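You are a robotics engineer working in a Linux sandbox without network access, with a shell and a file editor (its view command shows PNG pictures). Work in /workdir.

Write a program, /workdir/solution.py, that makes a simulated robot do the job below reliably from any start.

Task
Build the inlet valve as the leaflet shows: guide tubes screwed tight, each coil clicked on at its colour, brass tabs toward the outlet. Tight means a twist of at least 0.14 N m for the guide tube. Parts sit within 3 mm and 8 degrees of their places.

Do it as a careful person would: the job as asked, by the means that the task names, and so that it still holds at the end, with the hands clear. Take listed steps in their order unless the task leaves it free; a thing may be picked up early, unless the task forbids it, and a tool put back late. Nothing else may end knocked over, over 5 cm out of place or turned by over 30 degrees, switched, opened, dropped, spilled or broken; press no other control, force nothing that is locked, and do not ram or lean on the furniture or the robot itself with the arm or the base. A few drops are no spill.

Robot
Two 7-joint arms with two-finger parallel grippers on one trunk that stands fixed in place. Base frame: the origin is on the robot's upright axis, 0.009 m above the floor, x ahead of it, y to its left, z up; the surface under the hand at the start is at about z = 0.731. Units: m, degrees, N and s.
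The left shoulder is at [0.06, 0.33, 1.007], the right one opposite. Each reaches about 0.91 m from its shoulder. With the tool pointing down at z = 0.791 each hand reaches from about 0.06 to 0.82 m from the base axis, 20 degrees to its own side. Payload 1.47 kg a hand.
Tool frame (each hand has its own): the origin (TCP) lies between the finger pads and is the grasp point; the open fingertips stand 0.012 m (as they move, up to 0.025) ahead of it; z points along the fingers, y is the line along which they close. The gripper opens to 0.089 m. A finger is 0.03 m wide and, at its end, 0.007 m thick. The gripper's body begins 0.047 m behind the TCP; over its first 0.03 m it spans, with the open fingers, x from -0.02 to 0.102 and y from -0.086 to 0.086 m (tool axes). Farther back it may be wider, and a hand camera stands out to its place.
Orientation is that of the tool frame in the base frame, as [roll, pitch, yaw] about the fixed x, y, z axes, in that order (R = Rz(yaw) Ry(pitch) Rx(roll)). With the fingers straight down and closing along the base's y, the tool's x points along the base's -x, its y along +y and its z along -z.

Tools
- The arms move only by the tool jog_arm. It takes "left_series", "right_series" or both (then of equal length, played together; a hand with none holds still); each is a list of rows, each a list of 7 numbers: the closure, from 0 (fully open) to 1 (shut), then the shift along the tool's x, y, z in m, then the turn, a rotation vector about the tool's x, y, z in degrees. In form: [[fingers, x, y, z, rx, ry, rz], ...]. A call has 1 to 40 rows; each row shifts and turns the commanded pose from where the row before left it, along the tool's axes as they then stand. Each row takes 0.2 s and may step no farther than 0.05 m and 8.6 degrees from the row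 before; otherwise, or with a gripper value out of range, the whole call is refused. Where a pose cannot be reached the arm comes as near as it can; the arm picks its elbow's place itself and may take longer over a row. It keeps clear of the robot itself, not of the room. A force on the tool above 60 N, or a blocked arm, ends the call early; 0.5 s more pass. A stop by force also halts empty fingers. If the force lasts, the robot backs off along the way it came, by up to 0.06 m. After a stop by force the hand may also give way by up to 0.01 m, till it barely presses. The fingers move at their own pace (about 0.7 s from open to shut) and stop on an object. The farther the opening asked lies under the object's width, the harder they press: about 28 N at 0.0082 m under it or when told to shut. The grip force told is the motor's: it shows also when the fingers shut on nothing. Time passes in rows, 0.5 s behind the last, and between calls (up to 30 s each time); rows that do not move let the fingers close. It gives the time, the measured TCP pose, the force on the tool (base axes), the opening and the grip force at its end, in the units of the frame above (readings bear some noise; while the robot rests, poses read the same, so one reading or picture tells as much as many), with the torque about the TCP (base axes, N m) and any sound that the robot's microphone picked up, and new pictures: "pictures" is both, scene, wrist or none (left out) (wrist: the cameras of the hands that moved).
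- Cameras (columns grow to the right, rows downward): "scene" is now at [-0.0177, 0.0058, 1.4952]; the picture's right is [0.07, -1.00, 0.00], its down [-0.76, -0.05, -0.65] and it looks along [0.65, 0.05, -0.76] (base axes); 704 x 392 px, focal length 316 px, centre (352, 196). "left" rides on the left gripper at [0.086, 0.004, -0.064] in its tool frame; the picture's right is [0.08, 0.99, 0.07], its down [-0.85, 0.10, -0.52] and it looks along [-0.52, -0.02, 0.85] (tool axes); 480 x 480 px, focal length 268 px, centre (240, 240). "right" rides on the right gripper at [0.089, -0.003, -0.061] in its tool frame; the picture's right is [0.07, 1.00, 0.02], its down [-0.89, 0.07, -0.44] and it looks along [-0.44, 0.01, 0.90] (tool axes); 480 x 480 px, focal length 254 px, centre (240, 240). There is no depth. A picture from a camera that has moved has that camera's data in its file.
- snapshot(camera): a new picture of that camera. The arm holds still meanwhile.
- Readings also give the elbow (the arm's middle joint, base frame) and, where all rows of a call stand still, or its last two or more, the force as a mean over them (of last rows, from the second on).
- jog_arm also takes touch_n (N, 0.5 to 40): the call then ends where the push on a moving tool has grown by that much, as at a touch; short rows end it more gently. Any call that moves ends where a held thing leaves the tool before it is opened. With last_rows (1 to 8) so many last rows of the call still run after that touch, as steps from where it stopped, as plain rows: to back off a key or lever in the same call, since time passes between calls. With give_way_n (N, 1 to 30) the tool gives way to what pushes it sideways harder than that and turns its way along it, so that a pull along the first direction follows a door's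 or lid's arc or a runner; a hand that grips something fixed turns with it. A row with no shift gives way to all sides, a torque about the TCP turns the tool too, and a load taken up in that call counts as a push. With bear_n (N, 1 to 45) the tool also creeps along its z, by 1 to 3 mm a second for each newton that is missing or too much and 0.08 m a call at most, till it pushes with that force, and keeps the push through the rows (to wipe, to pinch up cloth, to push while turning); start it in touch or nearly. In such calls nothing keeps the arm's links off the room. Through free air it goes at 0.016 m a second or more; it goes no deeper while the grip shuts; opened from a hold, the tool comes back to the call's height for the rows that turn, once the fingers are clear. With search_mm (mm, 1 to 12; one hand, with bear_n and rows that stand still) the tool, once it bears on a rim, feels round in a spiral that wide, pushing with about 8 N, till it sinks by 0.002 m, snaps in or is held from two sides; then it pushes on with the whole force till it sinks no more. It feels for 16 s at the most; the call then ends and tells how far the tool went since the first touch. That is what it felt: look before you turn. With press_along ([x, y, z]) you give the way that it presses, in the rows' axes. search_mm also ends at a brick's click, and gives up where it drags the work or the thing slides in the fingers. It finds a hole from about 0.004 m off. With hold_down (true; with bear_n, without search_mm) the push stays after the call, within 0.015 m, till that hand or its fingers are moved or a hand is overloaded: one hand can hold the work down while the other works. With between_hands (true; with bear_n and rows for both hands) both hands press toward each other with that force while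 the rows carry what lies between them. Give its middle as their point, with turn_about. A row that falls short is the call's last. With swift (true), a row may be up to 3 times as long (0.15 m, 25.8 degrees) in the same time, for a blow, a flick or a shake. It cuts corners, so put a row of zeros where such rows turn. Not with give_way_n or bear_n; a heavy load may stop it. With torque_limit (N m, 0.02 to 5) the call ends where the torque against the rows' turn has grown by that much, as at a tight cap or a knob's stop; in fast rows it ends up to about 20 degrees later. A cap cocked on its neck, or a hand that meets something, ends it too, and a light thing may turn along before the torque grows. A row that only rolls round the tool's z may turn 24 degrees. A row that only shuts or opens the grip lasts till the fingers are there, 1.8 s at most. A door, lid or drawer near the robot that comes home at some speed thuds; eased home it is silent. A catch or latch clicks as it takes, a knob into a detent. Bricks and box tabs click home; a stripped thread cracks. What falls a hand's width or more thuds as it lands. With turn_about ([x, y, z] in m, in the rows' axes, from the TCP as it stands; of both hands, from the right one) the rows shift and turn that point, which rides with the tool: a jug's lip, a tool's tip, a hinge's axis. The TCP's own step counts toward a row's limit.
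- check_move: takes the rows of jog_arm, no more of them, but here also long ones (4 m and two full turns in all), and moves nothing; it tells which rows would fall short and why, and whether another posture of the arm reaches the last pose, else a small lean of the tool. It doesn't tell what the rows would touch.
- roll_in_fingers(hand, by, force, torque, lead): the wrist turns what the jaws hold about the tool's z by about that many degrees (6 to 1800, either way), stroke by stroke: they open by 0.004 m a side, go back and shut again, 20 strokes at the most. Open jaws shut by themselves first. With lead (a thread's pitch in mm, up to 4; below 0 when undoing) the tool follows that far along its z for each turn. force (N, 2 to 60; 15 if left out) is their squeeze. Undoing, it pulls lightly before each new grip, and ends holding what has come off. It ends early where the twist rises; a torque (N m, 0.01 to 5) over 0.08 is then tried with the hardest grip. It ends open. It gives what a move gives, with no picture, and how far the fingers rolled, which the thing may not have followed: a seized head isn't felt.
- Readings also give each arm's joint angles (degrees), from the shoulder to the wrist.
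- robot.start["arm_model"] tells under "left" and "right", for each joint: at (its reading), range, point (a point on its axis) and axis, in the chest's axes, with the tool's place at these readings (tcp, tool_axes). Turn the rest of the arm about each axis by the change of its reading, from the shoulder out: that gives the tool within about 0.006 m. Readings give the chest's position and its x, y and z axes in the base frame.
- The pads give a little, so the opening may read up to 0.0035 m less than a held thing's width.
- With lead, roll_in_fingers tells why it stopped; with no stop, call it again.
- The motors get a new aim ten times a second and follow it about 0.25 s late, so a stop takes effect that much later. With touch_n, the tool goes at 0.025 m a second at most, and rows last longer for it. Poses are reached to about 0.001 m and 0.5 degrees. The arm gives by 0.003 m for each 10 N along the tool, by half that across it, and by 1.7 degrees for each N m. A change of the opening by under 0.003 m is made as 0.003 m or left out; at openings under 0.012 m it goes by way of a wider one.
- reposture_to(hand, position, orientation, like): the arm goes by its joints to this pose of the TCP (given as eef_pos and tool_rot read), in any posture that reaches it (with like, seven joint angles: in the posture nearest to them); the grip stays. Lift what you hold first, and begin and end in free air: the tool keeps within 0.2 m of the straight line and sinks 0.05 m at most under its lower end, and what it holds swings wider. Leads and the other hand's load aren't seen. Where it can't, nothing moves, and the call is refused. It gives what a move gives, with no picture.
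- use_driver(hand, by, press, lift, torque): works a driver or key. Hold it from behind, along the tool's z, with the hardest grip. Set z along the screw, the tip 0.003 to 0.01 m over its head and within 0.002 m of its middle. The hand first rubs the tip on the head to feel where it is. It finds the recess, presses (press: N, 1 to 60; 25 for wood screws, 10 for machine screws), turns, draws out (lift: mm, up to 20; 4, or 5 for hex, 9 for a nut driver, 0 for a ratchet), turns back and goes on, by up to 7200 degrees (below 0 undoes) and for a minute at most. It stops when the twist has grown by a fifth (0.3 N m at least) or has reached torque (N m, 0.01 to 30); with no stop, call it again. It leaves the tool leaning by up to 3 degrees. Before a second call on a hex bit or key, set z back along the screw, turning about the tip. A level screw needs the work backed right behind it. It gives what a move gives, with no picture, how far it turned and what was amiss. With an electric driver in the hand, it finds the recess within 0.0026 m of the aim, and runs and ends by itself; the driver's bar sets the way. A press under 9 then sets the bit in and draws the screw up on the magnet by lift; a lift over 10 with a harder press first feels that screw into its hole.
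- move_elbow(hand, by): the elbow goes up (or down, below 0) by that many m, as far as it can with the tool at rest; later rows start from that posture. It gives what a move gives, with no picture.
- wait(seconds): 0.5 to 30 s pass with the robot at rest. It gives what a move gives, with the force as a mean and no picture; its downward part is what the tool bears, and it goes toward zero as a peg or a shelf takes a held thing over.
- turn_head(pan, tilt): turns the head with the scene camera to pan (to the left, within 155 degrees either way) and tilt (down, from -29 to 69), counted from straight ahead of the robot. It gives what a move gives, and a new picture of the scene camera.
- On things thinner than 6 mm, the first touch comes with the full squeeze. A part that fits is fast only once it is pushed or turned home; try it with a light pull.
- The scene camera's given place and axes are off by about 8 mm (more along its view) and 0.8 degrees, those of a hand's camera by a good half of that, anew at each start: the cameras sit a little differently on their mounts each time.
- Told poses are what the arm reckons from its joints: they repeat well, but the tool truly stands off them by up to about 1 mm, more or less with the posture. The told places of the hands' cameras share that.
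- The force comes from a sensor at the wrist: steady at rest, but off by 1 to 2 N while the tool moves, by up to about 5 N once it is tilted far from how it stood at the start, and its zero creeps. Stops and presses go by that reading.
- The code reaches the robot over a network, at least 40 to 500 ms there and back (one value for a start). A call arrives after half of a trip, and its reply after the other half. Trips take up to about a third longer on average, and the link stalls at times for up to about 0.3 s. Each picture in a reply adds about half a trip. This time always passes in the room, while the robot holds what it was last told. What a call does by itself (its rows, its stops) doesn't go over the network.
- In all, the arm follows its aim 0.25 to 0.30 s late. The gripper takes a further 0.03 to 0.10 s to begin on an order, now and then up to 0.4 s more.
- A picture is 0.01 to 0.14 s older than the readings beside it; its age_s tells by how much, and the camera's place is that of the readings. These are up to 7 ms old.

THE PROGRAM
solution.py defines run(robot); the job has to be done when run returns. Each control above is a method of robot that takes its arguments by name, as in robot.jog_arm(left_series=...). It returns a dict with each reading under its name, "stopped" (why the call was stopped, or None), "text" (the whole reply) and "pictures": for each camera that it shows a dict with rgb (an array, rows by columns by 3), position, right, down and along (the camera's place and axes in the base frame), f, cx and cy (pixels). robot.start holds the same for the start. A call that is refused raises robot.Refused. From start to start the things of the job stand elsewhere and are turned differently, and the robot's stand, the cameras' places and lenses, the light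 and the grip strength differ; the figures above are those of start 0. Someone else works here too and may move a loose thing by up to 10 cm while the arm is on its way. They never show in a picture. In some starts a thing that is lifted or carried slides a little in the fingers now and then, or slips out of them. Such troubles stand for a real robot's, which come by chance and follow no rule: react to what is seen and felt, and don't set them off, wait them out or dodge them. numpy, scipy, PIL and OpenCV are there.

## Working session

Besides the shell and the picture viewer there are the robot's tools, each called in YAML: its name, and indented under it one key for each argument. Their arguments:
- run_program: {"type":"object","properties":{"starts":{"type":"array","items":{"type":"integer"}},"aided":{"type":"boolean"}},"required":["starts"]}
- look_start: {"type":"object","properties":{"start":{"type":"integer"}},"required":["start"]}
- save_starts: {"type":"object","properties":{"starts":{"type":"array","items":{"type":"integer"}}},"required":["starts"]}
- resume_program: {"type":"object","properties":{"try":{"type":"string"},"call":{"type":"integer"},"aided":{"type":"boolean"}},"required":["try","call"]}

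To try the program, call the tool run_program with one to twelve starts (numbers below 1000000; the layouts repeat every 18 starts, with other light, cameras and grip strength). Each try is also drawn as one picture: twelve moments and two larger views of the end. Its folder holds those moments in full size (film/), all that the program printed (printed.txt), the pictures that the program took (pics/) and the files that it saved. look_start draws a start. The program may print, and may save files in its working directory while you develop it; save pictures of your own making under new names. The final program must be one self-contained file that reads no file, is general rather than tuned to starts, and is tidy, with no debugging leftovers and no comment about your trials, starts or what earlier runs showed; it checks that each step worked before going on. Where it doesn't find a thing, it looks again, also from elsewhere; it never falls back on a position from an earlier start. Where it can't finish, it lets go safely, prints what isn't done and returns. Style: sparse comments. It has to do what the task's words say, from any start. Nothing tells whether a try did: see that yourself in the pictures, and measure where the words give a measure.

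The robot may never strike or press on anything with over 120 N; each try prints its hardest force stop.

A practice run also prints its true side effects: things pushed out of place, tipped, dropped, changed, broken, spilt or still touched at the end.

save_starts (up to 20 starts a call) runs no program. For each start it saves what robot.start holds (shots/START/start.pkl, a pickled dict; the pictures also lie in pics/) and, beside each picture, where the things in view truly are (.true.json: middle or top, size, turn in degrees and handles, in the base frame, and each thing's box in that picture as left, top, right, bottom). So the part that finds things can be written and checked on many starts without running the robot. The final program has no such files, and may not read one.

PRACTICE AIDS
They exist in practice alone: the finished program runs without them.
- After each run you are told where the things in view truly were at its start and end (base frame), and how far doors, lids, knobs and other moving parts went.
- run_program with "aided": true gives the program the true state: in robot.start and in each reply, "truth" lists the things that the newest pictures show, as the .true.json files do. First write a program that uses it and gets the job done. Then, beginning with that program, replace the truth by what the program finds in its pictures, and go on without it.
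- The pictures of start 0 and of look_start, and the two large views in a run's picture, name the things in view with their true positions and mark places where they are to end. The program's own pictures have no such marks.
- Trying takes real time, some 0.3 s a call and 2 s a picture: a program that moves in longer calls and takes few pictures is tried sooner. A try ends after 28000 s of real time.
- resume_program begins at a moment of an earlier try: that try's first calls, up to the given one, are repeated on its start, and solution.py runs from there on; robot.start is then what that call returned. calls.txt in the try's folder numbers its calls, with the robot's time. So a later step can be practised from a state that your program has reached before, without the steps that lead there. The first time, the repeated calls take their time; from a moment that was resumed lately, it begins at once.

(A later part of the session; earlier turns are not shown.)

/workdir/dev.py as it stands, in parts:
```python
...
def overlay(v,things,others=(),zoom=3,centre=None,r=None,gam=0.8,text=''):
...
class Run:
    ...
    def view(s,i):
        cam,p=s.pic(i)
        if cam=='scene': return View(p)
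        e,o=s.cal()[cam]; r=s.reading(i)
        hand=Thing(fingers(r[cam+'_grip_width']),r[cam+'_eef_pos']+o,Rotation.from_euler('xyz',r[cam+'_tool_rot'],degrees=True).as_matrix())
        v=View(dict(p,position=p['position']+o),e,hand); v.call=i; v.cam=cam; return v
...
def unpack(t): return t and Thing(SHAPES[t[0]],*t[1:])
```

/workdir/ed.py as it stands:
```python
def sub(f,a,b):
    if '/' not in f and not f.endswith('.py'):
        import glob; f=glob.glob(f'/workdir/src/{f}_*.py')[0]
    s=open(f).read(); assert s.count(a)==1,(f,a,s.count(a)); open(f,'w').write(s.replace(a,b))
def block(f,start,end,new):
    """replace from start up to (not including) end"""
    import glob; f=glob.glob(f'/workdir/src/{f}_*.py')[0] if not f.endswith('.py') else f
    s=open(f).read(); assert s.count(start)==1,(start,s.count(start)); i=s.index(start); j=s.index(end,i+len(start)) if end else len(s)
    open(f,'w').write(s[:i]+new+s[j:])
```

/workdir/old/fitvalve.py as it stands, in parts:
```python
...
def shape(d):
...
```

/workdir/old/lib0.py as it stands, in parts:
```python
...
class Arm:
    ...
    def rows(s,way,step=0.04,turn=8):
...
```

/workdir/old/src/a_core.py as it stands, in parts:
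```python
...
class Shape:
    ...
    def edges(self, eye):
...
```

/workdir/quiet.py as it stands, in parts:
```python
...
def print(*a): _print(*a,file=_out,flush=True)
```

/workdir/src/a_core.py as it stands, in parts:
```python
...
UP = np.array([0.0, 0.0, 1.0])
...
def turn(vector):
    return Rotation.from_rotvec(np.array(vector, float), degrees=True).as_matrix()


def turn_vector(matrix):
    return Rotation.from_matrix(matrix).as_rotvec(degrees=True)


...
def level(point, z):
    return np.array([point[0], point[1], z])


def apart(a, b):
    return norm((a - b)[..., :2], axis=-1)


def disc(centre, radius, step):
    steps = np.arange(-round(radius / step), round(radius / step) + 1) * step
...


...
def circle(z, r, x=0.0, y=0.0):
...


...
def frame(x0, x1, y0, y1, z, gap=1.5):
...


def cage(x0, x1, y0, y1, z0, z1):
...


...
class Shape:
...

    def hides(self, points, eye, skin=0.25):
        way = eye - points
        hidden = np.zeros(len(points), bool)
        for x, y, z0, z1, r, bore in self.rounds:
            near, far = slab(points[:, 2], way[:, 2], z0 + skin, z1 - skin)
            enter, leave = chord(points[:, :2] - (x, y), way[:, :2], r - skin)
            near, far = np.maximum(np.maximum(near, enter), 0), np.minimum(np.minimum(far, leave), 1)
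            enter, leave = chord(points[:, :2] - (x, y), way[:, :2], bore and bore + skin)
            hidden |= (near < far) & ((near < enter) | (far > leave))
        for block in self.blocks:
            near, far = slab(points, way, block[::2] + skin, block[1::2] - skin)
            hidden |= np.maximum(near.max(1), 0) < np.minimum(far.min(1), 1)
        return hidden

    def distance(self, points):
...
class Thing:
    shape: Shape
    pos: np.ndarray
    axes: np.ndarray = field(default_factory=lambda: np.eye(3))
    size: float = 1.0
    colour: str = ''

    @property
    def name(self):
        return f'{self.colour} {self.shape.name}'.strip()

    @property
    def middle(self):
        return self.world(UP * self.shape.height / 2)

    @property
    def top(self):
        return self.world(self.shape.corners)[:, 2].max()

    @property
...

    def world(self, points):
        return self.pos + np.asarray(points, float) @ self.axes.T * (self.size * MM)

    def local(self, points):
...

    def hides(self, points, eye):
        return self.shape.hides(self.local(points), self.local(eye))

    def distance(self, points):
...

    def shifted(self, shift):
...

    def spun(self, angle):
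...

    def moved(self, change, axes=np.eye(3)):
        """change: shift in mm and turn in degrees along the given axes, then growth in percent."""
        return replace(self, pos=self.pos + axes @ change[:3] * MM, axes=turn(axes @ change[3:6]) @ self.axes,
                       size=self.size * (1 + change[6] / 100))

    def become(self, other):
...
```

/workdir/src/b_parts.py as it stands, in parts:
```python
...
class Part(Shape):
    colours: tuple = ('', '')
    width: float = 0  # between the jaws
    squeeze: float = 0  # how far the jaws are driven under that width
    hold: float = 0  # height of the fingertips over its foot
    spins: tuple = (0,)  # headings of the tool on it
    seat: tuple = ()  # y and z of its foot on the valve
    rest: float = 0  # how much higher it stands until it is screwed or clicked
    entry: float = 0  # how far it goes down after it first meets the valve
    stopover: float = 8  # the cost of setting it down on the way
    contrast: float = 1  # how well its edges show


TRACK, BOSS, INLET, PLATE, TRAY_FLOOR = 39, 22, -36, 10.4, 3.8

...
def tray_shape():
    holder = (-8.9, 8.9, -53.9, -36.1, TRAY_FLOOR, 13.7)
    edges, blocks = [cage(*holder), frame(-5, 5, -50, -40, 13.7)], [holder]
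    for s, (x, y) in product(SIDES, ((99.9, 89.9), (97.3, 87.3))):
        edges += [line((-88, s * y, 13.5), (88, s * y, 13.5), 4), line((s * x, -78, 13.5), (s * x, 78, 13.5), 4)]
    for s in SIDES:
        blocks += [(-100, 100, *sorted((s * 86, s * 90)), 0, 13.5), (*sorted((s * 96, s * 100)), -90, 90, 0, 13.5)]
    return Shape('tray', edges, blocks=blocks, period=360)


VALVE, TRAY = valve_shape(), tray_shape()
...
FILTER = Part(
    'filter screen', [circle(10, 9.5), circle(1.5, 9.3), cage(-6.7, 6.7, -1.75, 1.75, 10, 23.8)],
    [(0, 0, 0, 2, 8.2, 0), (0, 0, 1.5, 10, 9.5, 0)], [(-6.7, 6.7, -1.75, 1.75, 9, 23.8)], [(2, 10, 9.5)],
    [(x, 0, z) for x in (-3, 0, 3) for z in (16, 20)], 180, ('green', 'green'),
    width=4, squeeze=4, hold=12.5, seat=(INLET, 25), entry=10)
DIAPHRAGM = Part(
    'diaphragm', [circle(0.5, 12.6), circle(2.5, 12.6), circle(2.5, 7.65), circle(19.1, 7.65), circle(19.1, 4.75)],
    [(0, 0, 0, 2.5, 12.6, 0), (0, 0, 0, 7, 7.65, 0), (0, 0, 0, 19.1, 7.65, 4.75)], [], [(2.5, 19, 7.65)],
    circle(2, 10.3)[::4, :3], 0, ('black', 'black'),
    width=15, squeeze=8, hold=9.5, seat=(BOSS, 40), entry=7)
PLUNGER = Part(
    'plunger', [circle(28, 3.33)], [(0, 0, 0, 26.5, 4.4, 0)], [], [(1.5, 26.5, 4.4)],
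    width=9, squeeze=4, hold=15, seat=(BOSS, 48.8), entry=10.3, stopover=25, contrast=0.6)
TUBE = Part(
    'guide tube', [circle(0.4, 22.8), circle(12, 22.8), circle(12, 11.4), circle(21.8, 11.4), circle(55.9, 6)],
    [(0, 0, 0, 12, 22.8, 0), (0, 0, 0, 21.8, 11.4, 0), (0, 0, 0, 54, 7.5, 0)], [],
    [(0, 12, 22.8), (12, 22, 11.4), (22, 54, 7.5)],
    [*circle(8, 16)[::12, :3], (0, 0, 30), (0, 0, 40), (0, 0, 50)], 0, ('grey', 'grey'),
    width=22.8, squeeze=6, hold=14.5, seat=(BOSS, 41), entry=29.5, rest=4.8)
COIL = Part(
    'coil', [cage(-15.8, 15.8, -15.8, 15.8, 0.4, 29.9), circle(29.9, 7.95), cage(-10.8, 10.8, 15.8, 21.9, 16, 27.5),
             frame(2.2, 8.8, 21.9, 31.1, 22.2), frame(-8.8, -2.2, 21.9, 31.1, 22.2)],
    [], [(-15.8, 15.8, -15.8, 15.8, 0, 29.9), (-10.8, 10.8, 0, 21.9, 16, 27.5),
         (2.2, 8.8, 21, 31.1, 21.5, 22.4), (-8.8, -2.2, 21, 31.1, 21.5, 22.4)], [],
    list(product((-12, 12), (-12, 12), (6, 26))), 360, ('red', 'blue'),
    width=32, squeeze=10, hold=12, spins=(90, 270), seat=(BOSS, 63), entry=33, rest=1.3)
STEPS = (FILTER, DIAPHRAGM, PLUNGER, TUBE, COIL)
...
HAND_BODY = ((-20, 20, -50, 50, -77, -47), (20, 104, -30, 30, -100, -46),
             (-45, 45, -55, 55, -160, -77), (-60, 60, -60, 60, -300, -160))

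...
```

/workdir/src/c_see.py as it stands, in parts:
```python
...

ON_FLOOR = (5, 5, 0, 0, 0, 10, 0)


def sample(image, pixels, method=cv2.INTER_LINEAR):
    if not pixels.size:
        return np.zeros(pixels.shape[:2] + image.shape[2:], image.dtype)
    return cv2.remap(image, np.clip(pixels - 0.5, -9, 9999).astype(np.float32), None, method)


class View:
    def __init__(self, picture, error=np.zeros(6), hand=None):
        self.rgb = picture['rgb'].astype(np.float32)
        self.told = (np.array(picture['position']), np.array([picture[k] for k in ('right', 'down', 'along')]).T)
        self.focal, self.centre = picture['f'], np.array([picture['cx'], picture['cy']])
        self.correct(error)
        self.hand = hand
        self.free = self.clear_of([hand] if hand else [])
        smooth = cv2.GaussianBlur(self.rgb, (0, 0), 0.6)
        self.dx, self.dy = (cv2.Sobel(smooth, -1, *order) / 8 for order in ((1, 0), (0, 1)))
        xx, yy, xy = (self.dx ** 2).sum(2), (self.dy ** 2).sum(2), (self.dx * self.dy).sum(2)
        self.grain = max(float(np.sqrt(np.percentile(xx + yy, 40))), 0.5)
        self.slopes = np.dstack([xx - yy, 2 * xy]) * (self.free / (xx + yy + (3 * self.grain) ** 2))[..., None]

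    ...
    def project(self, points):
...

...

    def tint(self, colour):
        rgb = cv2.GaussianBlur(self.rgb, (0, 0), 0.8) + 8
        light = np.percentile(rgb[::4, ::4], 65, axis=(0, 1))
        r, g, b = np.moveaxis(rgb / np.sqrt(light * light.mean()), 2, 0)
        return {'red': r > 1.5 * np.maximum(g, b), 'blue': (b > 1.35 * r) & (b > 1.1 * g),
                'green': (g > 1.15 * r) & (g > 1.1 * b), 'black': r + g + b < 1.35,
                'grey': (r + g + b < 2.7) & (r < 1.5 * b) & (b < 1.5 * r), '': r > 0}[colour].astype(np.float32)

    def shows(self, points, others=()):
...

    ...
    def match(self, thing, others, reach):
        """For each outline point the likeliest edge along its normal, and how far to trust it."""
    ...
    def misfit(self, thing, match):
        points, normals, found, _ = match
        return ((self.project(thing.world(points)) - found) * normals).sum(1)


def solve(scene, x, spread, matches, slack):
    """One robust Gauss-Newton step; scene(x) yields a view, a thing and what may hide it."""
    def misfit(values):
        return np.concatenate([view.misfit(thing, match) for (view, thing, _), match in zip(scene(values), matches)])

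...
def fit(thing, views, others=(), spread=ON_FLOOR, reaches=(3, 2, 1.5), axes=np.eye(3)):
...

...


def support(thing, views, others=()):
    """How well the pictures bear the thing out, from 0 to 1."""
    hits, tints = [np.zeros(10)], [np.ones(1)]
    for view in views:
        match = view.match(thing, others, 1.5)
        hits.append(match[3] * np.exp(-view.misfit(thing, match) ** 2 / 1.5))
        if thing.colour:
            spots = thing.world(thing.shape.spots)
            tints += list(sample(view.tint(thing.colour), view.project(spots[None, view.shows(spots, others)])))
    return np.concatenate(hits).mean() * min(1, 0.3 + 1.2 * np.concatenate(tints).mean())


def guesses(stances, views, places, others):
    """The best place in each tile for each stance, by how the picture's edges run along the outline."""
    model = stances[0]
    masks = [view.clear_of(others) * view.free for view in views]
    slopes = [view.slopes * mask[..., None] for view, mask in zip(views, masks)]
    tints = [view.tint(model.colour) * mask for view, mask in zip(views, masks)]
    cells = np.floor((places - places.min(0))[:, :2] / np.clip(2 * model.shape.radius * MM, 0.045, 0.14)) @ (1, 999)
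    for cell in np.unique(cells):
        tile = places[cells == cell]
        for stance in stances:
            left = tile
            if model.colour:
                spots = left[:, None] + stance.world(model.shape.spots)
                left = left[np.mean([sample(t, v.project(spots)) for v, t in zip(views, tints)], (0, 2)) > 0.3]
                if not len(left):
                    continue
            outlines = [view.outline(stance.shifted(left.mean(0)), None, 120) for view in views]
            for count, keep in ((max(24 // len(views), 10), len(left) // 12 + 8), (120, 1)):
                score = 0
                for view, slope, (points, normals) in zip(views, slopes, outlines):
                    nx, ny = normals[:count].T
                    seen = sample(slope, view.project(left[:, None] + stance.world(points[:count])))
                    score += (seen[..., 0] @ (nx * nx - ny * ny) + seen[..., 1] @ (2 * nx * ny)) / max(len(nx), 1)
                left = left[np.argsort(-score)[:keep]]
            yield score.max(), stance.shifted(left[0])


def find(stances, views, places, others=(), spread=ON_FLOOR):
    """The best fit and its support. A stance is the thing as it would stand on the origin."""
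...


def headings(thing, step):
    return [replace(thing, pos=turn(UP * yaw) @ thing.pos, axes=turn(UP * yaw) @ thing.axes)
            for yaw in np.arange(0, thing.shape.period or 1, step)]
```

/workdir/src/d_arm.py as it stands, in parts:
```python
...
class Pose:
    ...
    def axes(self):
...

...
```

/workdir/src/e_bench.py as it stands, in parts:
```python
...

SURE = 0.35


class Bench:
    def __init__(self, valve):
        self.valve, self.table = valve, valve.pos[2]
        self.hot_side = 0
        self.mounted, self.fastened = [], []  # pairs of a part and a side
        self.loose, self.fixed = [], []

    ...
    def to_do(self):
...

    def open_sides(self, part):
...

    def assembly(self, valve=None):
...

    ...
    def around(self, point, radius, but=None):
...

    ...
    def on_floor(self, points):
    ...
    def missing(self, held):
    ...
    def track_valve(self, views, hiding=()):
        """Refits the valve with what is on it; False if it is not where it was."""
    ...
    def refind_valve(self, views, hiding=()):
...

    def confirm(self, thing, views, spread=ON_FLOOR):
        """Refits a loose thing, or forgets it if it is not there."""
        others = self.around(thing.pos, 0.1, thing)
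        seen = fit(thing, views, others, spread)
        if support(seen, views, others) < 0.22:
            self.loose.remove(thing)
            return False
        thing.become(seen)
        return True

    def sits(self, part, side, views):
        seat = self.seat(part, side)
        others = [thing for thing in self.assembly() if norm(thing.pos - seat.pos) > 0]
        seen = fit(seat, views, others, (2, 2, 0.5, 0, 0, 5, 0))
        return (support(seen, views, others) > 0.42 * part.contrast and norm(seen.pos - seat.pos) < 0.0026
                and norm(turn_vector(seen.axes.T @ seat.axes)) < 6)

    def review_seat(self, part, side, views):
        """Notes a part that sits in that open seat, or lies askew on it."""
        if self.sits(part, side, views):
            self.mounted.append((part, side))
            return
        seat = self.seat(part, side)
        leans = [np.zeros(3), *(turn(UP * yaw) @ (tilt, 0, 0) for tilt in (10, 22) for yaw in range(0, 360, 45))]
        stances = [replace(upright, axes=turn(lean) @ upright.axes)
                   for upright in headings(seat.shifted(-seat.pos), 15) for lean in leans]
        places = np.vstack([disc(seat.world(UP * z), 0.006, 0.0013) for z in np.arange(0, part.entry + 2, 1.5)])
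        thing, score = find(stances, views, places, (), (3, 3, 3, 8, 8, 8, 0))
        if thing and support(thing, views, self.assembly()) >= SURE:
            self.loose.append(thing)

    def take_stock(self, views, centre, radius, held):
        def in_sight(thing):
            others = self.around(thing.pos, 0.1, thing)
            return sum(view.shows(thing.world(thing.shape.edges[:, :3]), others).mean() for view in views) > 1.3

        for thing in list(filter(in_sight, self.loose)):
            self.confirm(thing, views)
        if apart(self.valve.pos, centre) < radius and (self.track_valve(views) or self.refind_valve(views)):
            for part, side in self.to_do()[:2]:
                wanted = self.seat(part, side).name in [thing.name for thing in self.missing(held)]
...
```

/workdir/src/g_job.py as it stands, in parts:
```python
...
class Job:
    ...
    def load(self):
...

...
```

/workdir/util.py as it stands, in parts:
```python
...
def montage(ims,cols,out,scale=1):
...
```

View /workdir/pics/a.png

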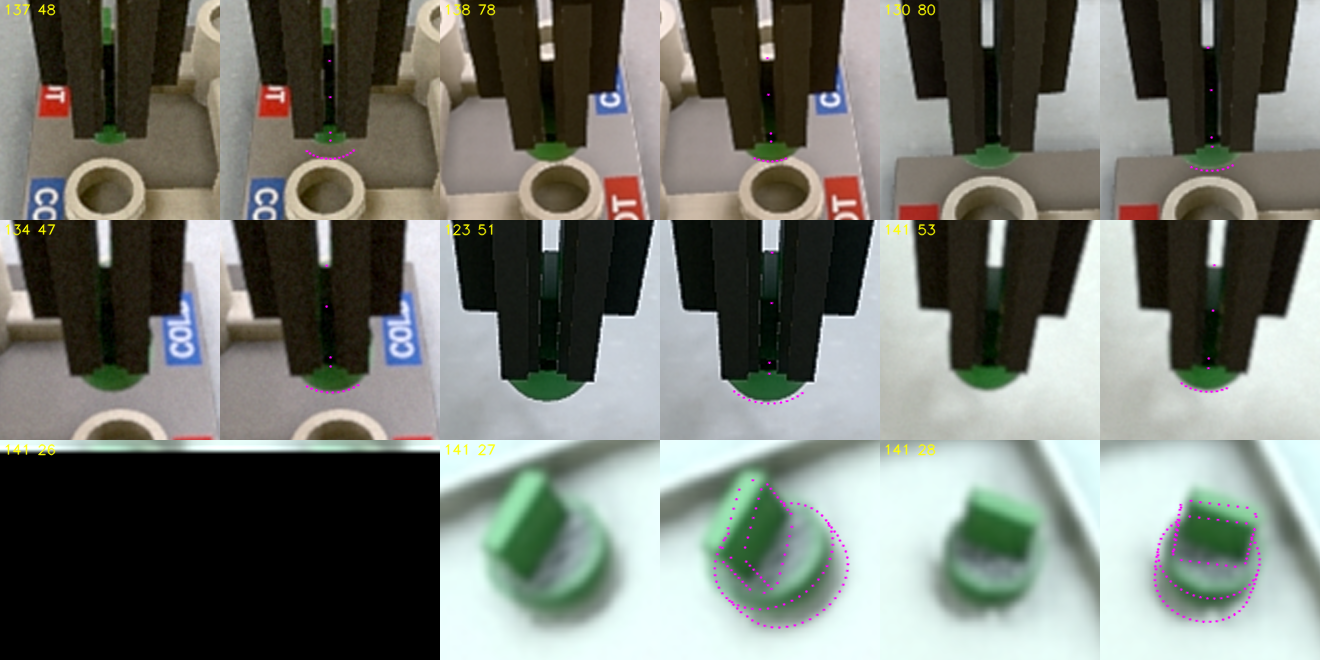

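```bash
cd /workdir && cat > st.py <<'E'
import sys,glob,re,collections,numpy as np
D=collections.defaultdict(list)
for d in sorted(sum([glob.glob(f'/workdir/runs/{int(a):03d}_*') for a in sys.argv[1:]],[])):
    prev=''
    for l in open(d+'/out.txt'):
        m=re.match(r'\d+ [lr] (\S+)',l)
        if m: prev=m.group(1)
        m=re.match(r'\s+(SUP|FIND) (\S+) (.*?) ([\d.]+) \[.*dT \[(.*?)\]',l)
        if m:
            k,w,n,q,dt=m.groups(); e=np.linalg.norm(np.array(dt.split(),float))
            w=w.split('.')[-1]+('@'+prev.split('.')[-1] if w=='pick.confirm' else '')
            D[k,w,n.split()[-1],e<3].append(float(q))
for k in sorted(D):
    a=np.sort(D[k]); print(*k,len(a),'med %.2f'%np.median(a),'low' if k[3] else 'high',a[:4] if k[3] else a[-4:])
E
python st.py 19 24; sed -n 55,58p runs/024_start141/out.txt | cut -c1-150
```

```text
FIND calibrate body False 210 med 0.84 high [0.89 0.89 0.89 0.89]
FIND calibrate body True 30 med 0.84 low [0.79 0.79 0.8  0.81]
FIND overview body False 24 med 0.48 high [0.54 0.55 0.57 0.59]
FIND recover tray True 48 med 0.80 low [0.64 0.7  0.71 0.72]
FIND take_stock coil True 49 med 0.67 low [0.57 0.59 0.6  0.6 ]
FIND take_stock diaphragm False 6 med 0.11 high [0.11 0.11 0.12 0.13]
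FIND take_stock diaphragm True 49 med 0.78 low [0.65 0.69 0.7  0.72]
FIND take_stock plunger False 45 med 0.18 high [0.25 0.25 0.25 0.28]
FIND take_stock plunger True 46 med 0.47 low [0.37 0.37 0.38 0.42]
FIND take_stock screen False 23 med 0.24 high [0.27 0.27 0.28 0.47]
FIND take_stock screen True 50 med 0.56 low [0.37 0.46 0.47 0.47]
FIND take_stock tray True 48 med 0.78 low [0.61 0.63 0.68 0.7 ]
FIND take_stock tube False 24 med 0.15 high [0.17 0.18 0.19 0.23]
FIND take_stock tube True 50 med 0.56 low [0.43 0.45 0.46 0.47]
SUP calibrate body True 240 med 0.82 low [0.39 0.65 0.71 0.73]
SUP confirm coil True 61 med 0.68 low [0.56 0.59 0.6  0.61]
SUP confirm diaphragm True 78 med 0.72 low [0.55 0.55 0.55 0.56]
SUP confirm plunger False 6 med 0.48 high [0.48 0.49 0.52 0.58]
SUP confirm plunger True 55 med 0.50 low [0.33 0.36 0.38 0.39]
SUP confirm screen True 15 med 0.60 low [0.51 0.55 0.56 0.57]
SUP confirm tray True 66 med 0.77 low [0.65 0.66 0.66 0.66]
SUP confirm tube True 51 med 0.61 low [0.53 0.53 0.54 0.54]
SUP confirm@feel coil True 53 med 0.69 low [0.59 0.6  0.61 0.61]
SUP confirm@feel diaphragm False 1 med 0.03 high [0.03]
SUP confirm@feel diaphragm True 49 med 0.53 low [0.3  0.39 0.39 0.46]
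SUP confirm@feel plunger True 43 med 0.52 low [0.35 0.37 0.39 0.4 ]
SUP confirm@feel screen False 2 med 0.10 high [0.03 0.18]
SUP confirm@feel screen True 54 med 0.49 low [0.32 0.35 0.36 0.38]
SUP confirm@feel tube True 52 med 0.53 low [0.42 0.42 0.42 0.42]
SUP confirm@go coil False 1 med 0.04 high [0.04]
SUP confirm@go coil True 53 med 0.73 low [0.63 0.63 0.67 0.67]
SUP confirm@go diaphragm True 50 med 0.75 low [0.65 0.66 0.69 0.7 ]
SUP confirm@go plunger True 43 med 0.46 low [0.31 0.33 0.33 0.34]
SUP confirm@go screen False 2 med 0.14 high [0.04 0.23]
SUP confirm@go screen True 56 med 0.53 low [0.42 0.43 0.43 0.43]
SUP confirm@go tube False 2 med 0.02 high [0.01 0.03]
SUP confirm@go tube True 52 med 0.56 low [0.43 0.5  0.51 0.51]
SUP sits coil True 41 med 0.66 low [0.51 0.56 0.58 0.6 ]
SUP sits diaphragm True 44 med 0.59 low [0.53 0.53 0.53 0.54]
SUP sits plunger False 2 med 0.28 high [0.26 0.3 ]
SUP sits plunger True 42 med 0.41 low [0.25 0.27 0.32 0.32]
SUP sits screen False 10 med 0.14 high [0.14 0.15 0.15 0.15]
SUP sits screen True 46 med 0.54 low [0.48 0.49 0.5  0.5 ]
SUP sits tube True 89 med 0.55 low [0.41 0.45 0.45 0.45]
SUP track_valve body True 628 med 0.74 low [0.45 0.49 0.49 0.5 ]
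24 r recover.use.park.go 144.7 [540.6 -378.6 960.7] j [-10 3 5 115 -0 62 9] F [0.0 0.2 0.1] Tz 0.01 w 88.9 0.1
25 l recover.look.go 149.1 [657.4 440.0 976.0] j [-26 29 21 78 -10 75 -87] F [0.5 -0.4 -0.6] Tz 0.0 w 88.9 0.0
    FIND recover tray 0.73 [658.9 443.3 745.7] tilt 0 s 1.046 dT [0.9 -0.7 -0.2] -0.4 8.8s
26 l recover.scan.look.go 160.2 [659.0 472.5 905.2] j [-29 33 21 84 -12 65 -96] F [0.4 -0.1 -0.7] Tz 0.0 w 88.9 0.1
```

```bash
cd /workdir && cat > v2.py <<'E'
from dev import *
ims=[];rows=[]
def behind(thing,back,v):
    m=v.match(back,(),1.5); hit=m[3]*np.exp(-v.misfit(back,m)**2/1.5); hid=thing.hides(back.world(m[0]),v.eye)
    hid=thing.shape.hides(thing.local(back.world(m[0])),thing.local(v.eye),1.0)
    return hit[hid].mean() if hid.any() else np.nan, hid.sum()
for d in sorted(glob.glob('runs/019*')+glob.glob('runs/024*')):
    r=Run(d)
    for k,w,t,q,V in r.events:
        if k=='sup' and w.endswith('check_off.sits') and t[0] in('plunger','diaphragm'):
            t=unpack(t); v=r.view(V[0][0]); there=t.shape is PLUNGER
            if there: p=t; dia=Thing(DIAPHRAGM,t.world((0,0,-8.8)),t.axes,t.size)
            else: dia=t; p=fit(Thing(PLUNGER,t.world((0,0,8.8)),t.axes,t.size),[v],[t],(2,2,.5,0,0,5,0))
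            dia=fit(dia,[v],[p],(1,1,.5,0,0,0,0))
            s=support(p,[v],[dia]); b,n=behind(p,dia,v); rows.append((there,s,b,n))
            if (there and s<0.34) or (not there and s>0.27): ims.append(overlay(v,[],zoom=3,centre=p.middle,r=30,text=f'{there} {s:.2f} {b:.2f}'))
a=np.array(rows)
for k in (0,1): print(k,np.percentile(a[a[:,0]==k,1:],[0,5,50,95,100],axis=0).T, np.percentile((a[:,1]-a[:,2])[a[:,0]==k],[0,5,50,95,100]))
montage(ims[:21],7,'pics/a.png')
E
rm -f pics/a.png; python v2.py
```

```text
0 [[ 0.12  0.13  0.16  0.24  0.25]
 [ 0.21  0.25  0.58  0.8   0.89]
 [13.   13.   14.   19.   21.  ]] [-0.73 -0.64 -0.4  -0.04 -0.03]
1 [[ 0.22  0.31  0.41  0.5   0.53]
 [ 0.02  0.04  0.1   0.26  0.32]
 [13.   13.   14.   19.   20.  ]] [0.1  0.14 0.29 0.43 0.44]
```

View /workdir/pics/a.png

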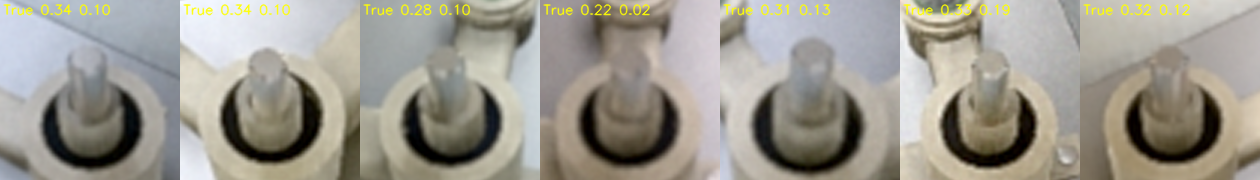

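```bash
cd /workdir && cat > v2.py <<'E'
from dev import *
rows=[]
def through(thing,views,others):
    hits=[np.zeros(1)]
    for v,o in product(views,others):
        m=v.match(o,[x for x in others if x is not o],1.5); hit=m[3]*np.exp(-v.misfit(o,m)**2/1.5)
        hits.append(hit[thing.shape.hides(thing.local(o.world(m[0])),thing.local(v.eye),1.0)])
    return np.concatenate(hits).mean()
for d in sorted(glob.glob('runs/019*')+glob.glob('runs/024*')):
    r=Run(d); valve=None
    for k,w,t,q,V in r.events:
        if k=='sup' and t[0]=='valve body': valve=unpack(t)
        if t and t[0]=='tray' and q>0.4 and len(V)==3:
            tray=unpack(t); vs=[r.view(v[0]) for v in V]
            p=Thing(PLUNGER,tray.world((0,-45,TRAY_FLOOR)),size=tray.size)
            if sum(v.shows(p.middle[None])[0] for v in vs)<2: continue
            there=any('plunger' in x['name'] and norm(p.middle-x['centre'])<0.005 for v in V for x in r.calls[v[0]][2]['truth'])
            p2=fit(p,vs,[tray],(.5,.5,0,0,0,0,0)); rows.append((there,support(p2,vs,[tray]),through(p2,vs,[tray]),norm(p.pos-p2.pos)*1000))
        if k=='sup' and w.endswith('.sits') and t[0] in('plunger','diaphragm'):
            t=unpack(t); vs=[r.view(v[0]) for v in V]; there=t.shape is PLUNGER
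            if there: p=t; dia=Thing(DIAPHRAGM,t.world((0,0,-8.8)),t.axes,t.size)
            else: dia=t; p=fit(Thing(PLUNGER,t.world((0,0,8.8)),t.axes,t.size),vs,[t],(2,2,.5,0,0,5,0))
            dia.pos=valve.world((np.sign(valve.local(t.pos)[0])*TRACK,*DIAPHRAGM.seat))
            if 'review' in w: there=False; print(support(p,vs,[dia,valve]),through(p,vs,[dia,valve]))
            rows.append((2+there,support(p,vs,[dia,valve]),through(p,vs,[dia,valve]),0))
a=np.array(rows)
for k in range(4): print(k,(a[:,0]==k).sum(),*np.percentile(a[a[:,0]==k,1:],[0,5,50,95,100],axis=0).T, np.percentile((a[:,1]-a[:,2])[a[:,0]==k],[0,5,50,95,100]))
E
python v2.py
```

```text
0.26021995062983444 0.6842486443912584
0.2974250873088596 0.6368384902910527
0 99 [0.04 0.07 0.15 0.21 0.24] [0.37 0.62 0.77 0.88 0.9 ] [0.07 0.18 0.59 1.17 1.49] [-0.77 -0.73 -0.63 -0.46 -0.25]
1 8 [0.35 0.36 0.42 0.47 0.47] [0.06 0.07 0.11 0.21 0.21] [0.09 0.11 0.35 0.6  0.66] [0.22 0.23 0.29 0.35 0.37]
2 46 [0.11 0.13 0.16 0.24 0.3 ] [0.28 0.36 0.56 0.71 0.77] [0. 0. 0. 0. 0.] [-0.62 -0.57 -0.39 -0.22 -0.13]
3 42 [0.25 0.32 0.41 0.48 0.54] [0.04 0.05 0.09 0.17 0.29] [0. 0. 0. 0. 0.] [0.15 0.18 0.3  0.42 0.43]
```

```bash
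cd /workdir && grep -E "^(11[0-9]|12[0-9]) " runs/024_start141/out.txt | cut -c1-110; grep -E "FIND.*filter" runs/024_start141/out.txt | grep -v " 0.00" | cut -c1-150 | tail -n +4 | head -5; python -c "
import pickle; s=pickle.load(open('shots/0/start.pkl','rb')); print(s['arm_model']['left']['range'])"
```

```text
110 l search.scan.look.go 492.8 [687.4 349.9 906.0] j [136 -57 -109 77 -53 82 -76] F [0.4 -0.1 -0.4] Tz 0.01 w
111 l search.scan.look.go 497.2 [484.7 527.9 906.4] j [76 -44 -88 120 -48 70 -69] F [0.4 0.1 -0.4] Tz 0.02 w 8
112 l search.scan.look.go 501.7 [463.1 487.9 905.7] j [63 -19 -81 130 -23 56 18] F [0.8 -0.2 -0.1] Tz 0.02 w 8
113 l search.scan.look.go 506.1 [506.3 473.4 905.7] j [95 -10 -111 123 -12 54 113] F [0.7 0.0 0.1] Tz 0.02 w 8
114 l search.scan.look.go 510.1 [496.5 289.1 905.7] j [104 10 -101 129 12 53 96] F [0.4 0.0 -0.4] Tz 0.02 w 88
115 l search.scan.look.go 514.6 [461.6 318.6 905.8] j [128 13 -128 136 13 53 -10] F [0.8 0.3 0.0] Tz 0.02 w 88
116 l search.scan.look.go 519.0 [497.1 348.3 906.0] j [129 3 -132 130 2 52 -105] F [0.5 0.3 -0.1] Tz 0.03 w 88
117 l search.scan.look.go 523.2 [696.3 167.2 906.2] j [168 -50 -134 67 -34 77 -86] F [0.4 0.0 -0.2] Tz 0.02 w 
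118 l search.scan.look.go 527.7 [653.9 148.5 906.2] j [164 -42 -132 81 -32 71 18] F [0.7 -0.1 -0.2] Tz 0.03 w 
119 l search.scan.look.go 532.2 [679.1 109.9 906.2] j [172 -50 -132 67 -36 77 120] F [0.4 0.2 0.1] Tz 0.02 w 8
120 l search.scan.look.go 536.5 [486.0 109.3 905.2] j [140 -17 -109 120 -20 56 119] F [0.7 -0.1 -0.2] Tz 0.01 
121 l search.scan.look.go 541.0 [465.7 150.4 905.5] j [118 -36 -85 126 -41 65 31] F [0.4 0.4 -0.2] Tz 0.01 w 8
122 l search.scan.look.go 545.4 [509.4 163.7 905.5] j [126 -57 -85 116 -58 80 -63] F [0.4 0.3 -0.3] Tz 0.03 w 
123 l search.scan.look.go 549.1 [675.7 2.6 905.6] j [176 -74 -92 57 -78 92 -77] F [0.4 -0.2 0.0] Tz 0.02 w 88.
124 l search.scan.look.go 549.9 [676.7 4.1 905.4] j [175 -74 -92 57 -78 92 -77] F [0.1 0.1 0.3] Tz 0.02 w 88.6
125 l search.scan.look.go 550.8 [676.7 3.1 905.4] j [176 -74 -92 56 -78 92 -77] F [0.6 0.3 0.3] Tz 0.02 w 88.6
126 l recover.back_off 551.6 [676.6 3.0 905.4] j [176 -74 -92 57 -78 92 -77] F [0.5 0.5 0.2] Tz 0.01 w 88.6 0.
127 l recover.scan.look.go 552.7 [684.6 24.6 906.2] j [175 -75 -90 54 -79 95 -78] F [0.5 0.0 -0.1] Tz 0.01 w 8
128 l recover.scan.look.go 553.7 [685.7 27.1 905.8] j [175 -75 -90 54 -80 95 -79] F [0.1 0.0 0.1] Tz 0.02 w 88
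129 l recover.scan.look.go 555.3 [685.8 28.9 905.5] j [176 -75 -90 53 -79 95 -79] F [0.6 0.1 -0.1] Tz 0.02 w 8
    FIND recover.scan.take_stock green filter screen 0.22 [481.1 51.7 745.7] tilt 0 s 1.046 dT [-7.9 -4.3 3.1] 88.5 Ttilt 90 1.5s
    FIND search.scan.take_stock green filter screen 0.23 [485.2 49.9 745.7] tilt 0 s 1.046 dT [-3.8 -6.1 3.1] -86.7 Ttilt 90 1.5s
    FIND search.scan.take_stock green filter screen 0.26 [483.6 53.3 745.7] tilt 0 s 1.046 dT [-5.4 -2.7 3.1] 87.5 Ttilt 90 1.6s
    FIND search.scan.take_stock green filter screen 0.24 [484.8 53.7 745.7] tilt 0 s 1.046 dT [-4.2 -2.3 3.1] 87.5 Ttilt 90 1.2s
[[-175.0, 175.0], [-116.0, 118.0], [-175.0, 175.0], [-3.0, 181.0], [-175.0, 175.0], [-95.0, 178.0], [-175.0, 175.0]]
```

```bash
cd /workdir && rm -rf src_v24 && cp -r src src_v24 && python - <<'E'
from ed import *
# --- core
sub('a',"""    def hides(self, points, eye):
        return self.shape.hides(self.local(points), self.local(eye))
""","""    def hides(self, points, eye, skin=0.25):
        return self.shape.hides(self.local(points), self.local(eye), skin)
""")
sub('a',"""    def moved(self, change""","""    def resting(self, rotation=np.eye(3)):
        \"\"\"Turned by that rotation and laid on the origin.\"\"\"
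        thing = replace(self, axes=rotation @ self.axes)
        return thing.shifted(-level(thing.middle, thing.world(self.shape.corners)[:, 2].min()))

    def moved(self, change""")
sub('a',"""    def world(self, points):""","""    @property
    def fallen(self):
        return self.tilt > 40

    def world(self, points):""")
# --- parts
sub('b',"""    contrast: float = 1  # how well its edges show
""","""    contrast: float = 1  # how well its edges show
    falls: tuple = ()  # spin and tilt of the ways it can lie
    waist: float = 0  # where it is taken then, from its foot
""")
sub('b',"seat=(INLET, 25), entry=10)","seat=(INLET, 25), entry=10,\n    falls=((90, 118), (0, 101), *product(range(0, 180, 30), [90])), waist=4)")
sub('b',"seat=(BOSS, 40), entry=7)","seat=(BOSS, 40), entry=7, falls=[(0, 107)], waist=12)")
sub('b',"stopover=25, contrast=0.6)","stopover=25, contrast=0.6,\n    falls=[(0, 90)], waist=19)")
sub('b',"[circle(28, 3.33)], [(0, 0, 0, 26.5, 4.4, 0)]","[circle(28, 3.33), circle(0, 3.33)], [(0, 0, 0, 26.5, 4.4, 0)]")
sub('b',"entry=29.5, rest=4.8)","entry=29.5, rest=4.8, falls=((0, 110), (0, 90)), waist=35)")
sub('b',"entry=33, rest=1.3)","entry=33, rest=1.3,\n    falls=((0, 90), (90, 90), (180, 90), (270, 55), (90, 180)), waist=12)")
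sub('b',"    holder = (-8.9, 8.9, -53.9, -36.1, TRAY_FLOOR, 13.7)\n    edges, blocks = [cage(*holder), frame(-5, 5, -50, -40, 13.7)], [holder]",
 "    holder = (-8.9, 8.9, HOLDER - 8.9, HOLDER + 8.9, TRAY_FLOOR, 13.7)\n    edges, blocks = [cage(*holder), frame(-5, 5, HOLDER - 5, HOLDER + 5, 13.7)], [holder]")
sub('b',"TRACK, BOSS, INLET, PLATE, TRAY_FLOOR = 39, 22, -36, 10.4, 3.8","TRACK, BOSS, INLET, PLATE = 39, 22, -36, 10.4\nTRAY_FLOOR, HOLDER = 3.8, -45")
sub('b',"(-60, 60, -60, 60, -300, -160))","(-60, 60, -60, 60, -300, -160), (-125, -60, -60, 60, -300, -200))")
# --- pictures
sub('c',"""        return ((self.project(thing.world(points)) - found) * normals).sum(1)
""","""        return ((self.project(thing.world(points)) - found) * normals).sum(1)

    def hits(self, thing, others):
        \"\"\"The thing's outline points, and how clearly the picture has an edge at each.\"\"\"
        match = self.match(thing, others, 1.5)
        return thing.world(match[0]), match[3] * np.exp(-self.misfit(thing, match) ** 2 / 1.5)
""")
sub('c',"""        match = view.match(thing, others, 1.5)
        hits.append(match[3] * np.exp(-view.misfit(thing, match) ** 2 / 1.5))
""","""        hits.append(view.hits(thing, others)[1])
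""")
sub('c',"def guesses(","""def seen_through(thing, views, others):
    \"\"\"How clearly the edges show that the thing ought to hide.\"\"\"
    hidden = [np.zeros(1)]
    for view, other in product(views, others):
        points, hits = view.hits(other, [third for third in others if third is not other])
        hidden.append(hits[thing.hides(points, view.eye, skin=1)])
    return np.concatenate(hidden).mean()


def present(thing, views, others):
    return support(thing, views, others) > max(SURE * thing.shape.contrast, seen_through(thing, views, others))


def guesses(""")
sub('c',"ON_FLOOR = (5, 5, 0, 0, 0, 10, 0)\n","ON_FLOOR = (5, 5, 0, 0, 0, 10, 0)\nSURE = 0.35\n")
sub('e',"SURE = 0.35\n\n\n","")
sub('c',"""    cells = np.floor(""","""    nearby = [sample(cv2.dilate(tint, np.ones((25, 25))), view.project(places[:, None] + model.middle))
              for view, tint in zip(views, tints)]
    places = places[np.mean(nearby, (0, 2)) > 0.3]
    cells = np.floor(""")
sub('c',"(places - places.min(0))[:, :2] / np.clip","(places - places.min(0, initial=9))[:, :2] / np.clip")
sub('c',"""    return cv2.remap(image, np.clip""","""    if len(pixels) > 30000:
        return np.concatenate([sample(image, half, method) for half in np.array_split(pixels, 2)])
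    return cv2.remap(image, np.clip""")
sub('c',"for yaw in np.arange(0, thing.shape.period or 1, step)]","for yaw in np.arange(0, 360 if thing.fallen else thing.shape.period or 1, step)]")
sub('c',"    def tint(self, colour):","    @lru_cache(24)\n    def tint(self, colour):")
# --- bench
block('e',"    def confirm(",None,'''    def confirm(self, thing, views, spread=ON_FLOOR):
        """Refits a loose thing, or forgets it if it is not there."""
        others = self.around(thing.pos, 0.1, thing)
        seen = fit(thing, views, others, spread)
        if support(seen, views, others) < 0.24:
            self.loose.remove(thing)
            return False
        thing.become(seen)
        return True

    def sits(self, part, side, views):
        seat = self.seat(part, side)
        others = [thing for thing in self.assembly() if norm(thing.pos - seat.pos) > 0]
        seen = fit(seat, views, others, (2, 2, 0.5, 0, 0, 5, 0))
        return (present(seen, views, others) and norm(seen.pos - seat.pos) < 0.0026
                and norm(turn_vector(seen.axes.T @ seat.axes)) < 6)

    def find_tray(self, model, views, centre, radius):
        others, places = self.around(centre, radius + 0.1), disc(level(centre, self.table), radius, 0.003)
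        for other in others:
            if other.shape in (TRAY, VALVE):
                places = places[apart(places, other.pos) > 0.15]
        return find(headings(model, 2), views, places, others)

    def find_part(self, model, views, centre, radius):
        others = self.around(centre, radius + 0.1)
        for tray in others:
            if model.shape is PLUNGER and tray.shape is TRAY:
                thing = fit(model.shifted(tray.world((0, HOLDER, TRAY_FLOOR))), views, others, (0.5, 0.5, 0, 0, 0, 0, 0))
                if self.around(thing.pos, 0, tray) == [] and present(thing, views, others):
                    return thing, 1
        places = self.on_floor(disc(centre, radius, 0.0013))
        for other in others:
            places = places[other.distance(places + UP * 0.006) > 0.004]
        found = [find(headings(model, 10), views, places, others)]
        if self.spilt or found[0][1] >= SURE:
            stances = [stance for spin, tilt in model.shape.falls
                       for stance in headings(model.spun(spin).resting(turn((0, tilt, 0))), 12)]
            found.append(find(stances, views, places[::2], others, (5, 5, 1, 5, 5, 10, 0)))
        return max(found, key=lambda pair: pair[1])

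    def find_askew(self, part, side, views):
        seat = self.seat(part, side)
        leans = [np.zeros(3), *(turn(UP * yaw) @ (tilt, 0, 0) for tilt in (10, 22) for yaw in range(0, 360, 45))]
        stances = [replace(upright, axes=turn(lean) @ upright.axes)
                   for upright in headings(seat.shifted(-seat.pos), 15) for lean in leans]
        places = np.vstack([disc(seat.world(UP * z), 0.006, 0.0013) for z in np.arange(0, part.entry + 2, 1.5)])
        thing, _ = find(stances, views, places, (), (3, 3, 3, 8, 8, 8, 0))
        return thing if thing and present(thing, views, self.assembly()) else None

    def account_for(self, model, views, centre, radius):
        """Looks for a missing thing on the bench, then in and on the seats that are next."""
        thing, score = (self.find_tray if model.shape is TRAY else self.find_part)(model, views, centre, radius)
        if score >= SURE:
            self.loose.append(thing)
            return True
        part = self.to_do()[0][0]
        sides = [side for side in self.open_sides(part) if self.seat(part, side).name == model.name
                 and apart(self.seat(part, side).pos, centre) < radius]
        for side in sides:
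            if self.sits(part, side, views):
                self.mounted.append((part, side))
                return True
        for side in sides:
            thing = self.find_askew(part, side, views)
            if thing and support(thing, views, self.assembly()) >= SURE:
                self.loose.append(thing)
                return True
        return False

    def take_stock(self, views, centre, radius, held):
        def in_sight(thing):
            others = self.around(thing.pos, 0.1, thing)
            return sum(view.shows(thing.world(thing.shape.edges[:, :3]), others).mean() for view in views) > 1.3

        for thing in list(filter(in_sight, self.loose)):
            self.confirm(thing, views)
        if apart(self.valve.pos, centre) < radius and not self.track_valve(views):
            self.refind_valve(views)
        absent = set()
        for model in self.missing(held):
            if model.name in absent or not self.account_for(model, views, centre, radius):
                absent.add(model.name)
''')
sub('e',"        self.hot_side = 0\n","        self.hot_side, self.spilt = 0, False\n")
E
cat > v3.py <<'E'
from dev import *
def bench_at(r,call):
    loose=[]; valve=None
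    for k,w,t,q,V in r.events:
        if V[-1][0]>call: break
        t=unpack(t)
        if t and t.shape is VALVE and k=='sup' and q>.35: valve=t
        if t and k=='find' and 'take_stock' in w and q>.35 and t.shape is not VALVE: loose.append(t)
    b=Bench(valve); b.hot_side=-1; b.loose=loose; return b
if __name__=='__main__':
  ims=[]
  for st,calls in ((138,(38,39,40)),(141,(66,67,68))):
    r=Run(24,st); b=bench_at(r,calls[0]); b.loose=[t for t in b.loose if t.shape is not FILTER]; b.spilt=True
    vs=[r.view(i) for i in calls]; c=np.mean([v.hand.pos for v in vs],0)
    for sh,col in ((FILTER,'green'),(PLUNGER,''),(TUBE,'grey'),(COIL,'red'),(DIAPHRAGM,'black')):
        t0=time.time(); t,q=b.find_part(Thing(sh,np.zeros(3),size=b.valve.size,colour=col),vs,c,0.14)
        print(st,sh.name,round(q,2),t and (t.middle*1000,t.tilt),round(time.time()-t0,1))
        if sh is FILTER:
            for v in vs: ims+= [overlay(v,[],zoom=4,centre=t.middle,r=26),overlay(v,[t],zoom=4,centre=t.middle,r=26)]
  montage(ims,6,'pics/a.png')
E
rm -f pics/a.png; python v3.py
```

```text
138 filter screen 0.49 (array([ 554.34, -307.11,  743.38]), np.float64(138.72260576792283)) 1.9
138 plunger 0.25 (array([ 558.67, -299.48,  744.7 ]), np.float64(87.79110603978499)) 4.5
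138 guide tube 0.13 (array([ 507.17, -236.16,  758.64]), np.float64(89.1850571799374)) 4.5
138 coil 0 None 0.2
138 diaphragm 0.39 (array([ 556.35, -304.92,  745.82]), np.float64(122.0098337816154)) 1.0
141 filter screen 0.41 (array([488.94,  54.98, 755.78]), np.float64(90.41824862784159)) 2.4
141 plunger 0.36 (array([485.86,  56.26, 752.24]), np.float64(88.15971660510827)) 5.3
141 guide tube 0.16 (array([489.85,  53.26, 774.56]), np.float64(0.0)) 6.6
141 coil 0 None 0.2
141 diaphragm 0.22 (array([485.15,  64.87, 752.46]), np.float64(110.20951462071774)) 0.7
```

View /workdir/pics/a.png

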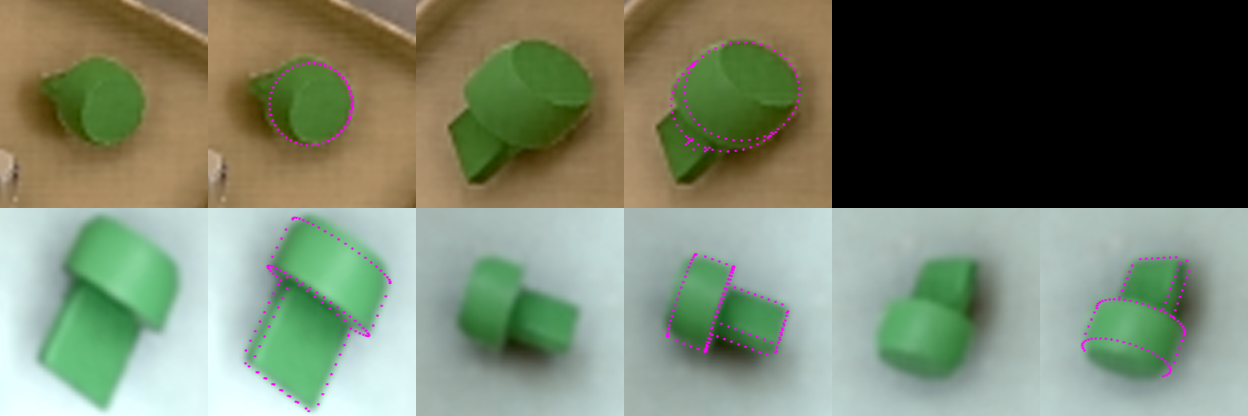

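```bash
cd /workdir && cat > v4.py <<'E'
from v3 import *
D=[]
for st,calls in ((138,(38,39,40)),(141,(66,67,68))):
    r=Run(24,st); b=bench_at(r,calls[0]); b.loose=[t for t in b.loose if t.shape is not FILTER]
    c=np.array([0.558,-0.305,0.748] if st==138 else [0.489,0.056,0.755])
    I=sorted({i for i,cam in r.files if cam!='scene' and i>=calls[0]}); vs=[]
    for i in I:
        e=r.calls[i][2]['pictures']; e=list(e.values())[0]['position']
        if apart(e,c)<0.2 and len(vs)<9:
            v=r.view(i)
            if v.shows(c+np.array([[0,0,0],[.015,0,0],[-.015,0,0],[0,.015,0],[0,-.015,0]])).all(): vs.append(v)
    D.append((b,c,vs))
def shape(r0,z1,H=23.8,zt=10):
    return replace(FILTER,edges=[circle(zt,9.5),circle(z1,9.5),circle(0,r0),cage(-6.7,6.7,-1.75,1.75,zt,H)],rounds=[(0,0,0,2,r0,0),(0,0,z1,zt,9.5,0)],flanks=[(z1,zt,9.5)])
ims=[];T=[]
for b,c,vs in D:
    m=Thing(shape(7,2.3),np.zeros(3),size=b.valve.size,colour='green')
    S=[s for spin,tilt in FILTER.falls for s in headings(m.spun(spin).resting(turn((0,tilt,0))),12)]
    t,q=find(S,vs,b.on_floor(disc(c,0.015,0.0013)),(),(5,5,1,2,2,10,0)); print(len(vs),q,t.middle*1000,t.tilt); T.append(t)
    ims+=[overlay(v,[t],zoom=4,centre=t.middle,r=26) for v in vs[:6]]
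for r0 in (6,6.5,7,7.5,8): print(r0,[np.array([support(fit(replace(t,shape=shape(r0,z1)),vs,(),(1,1,1,2,2,2,0),(1.5,1.5)),vs) for t,(b,c,vs) in zip(T,D)]) for z1 in (1.5,2,2.5,3)])
montage(ims,6,'pics/a.png')
E
rm -f pics/a.png; python v4.py
```

```text
9 0.45041310109082217 [ 557.65 -304.8   747.41] 119.73733179837298
9 0.4072353842182112 [488.92  55.21 755.35] 90.351369921962
6 [array([0.42, 0.41]), array([0.42, 0.39]), array([0.42, 0.38]), array([0.42, 0.38])]
6.5 [array([0.43, 0.42]), array([0.43, 0.4 ]), array([0.43, 0.4 ]), array([0.43, 0.39])]
7 [array([0.45, 0.43]), array([0.45, 0.41]), array([0.45, 0.41]), array([0.45, 0.4 ])]
7.5 [array([0.47, 0.43]), array([0.47, 0.41]), array([0.48, 0.41]), array([0.47, 0.4 ])]
8 [array([0.47, 0.42]), array([0.47, 0.41]), array([0.48, 0.4 ]), array([0.47, 0.4 ])]
```

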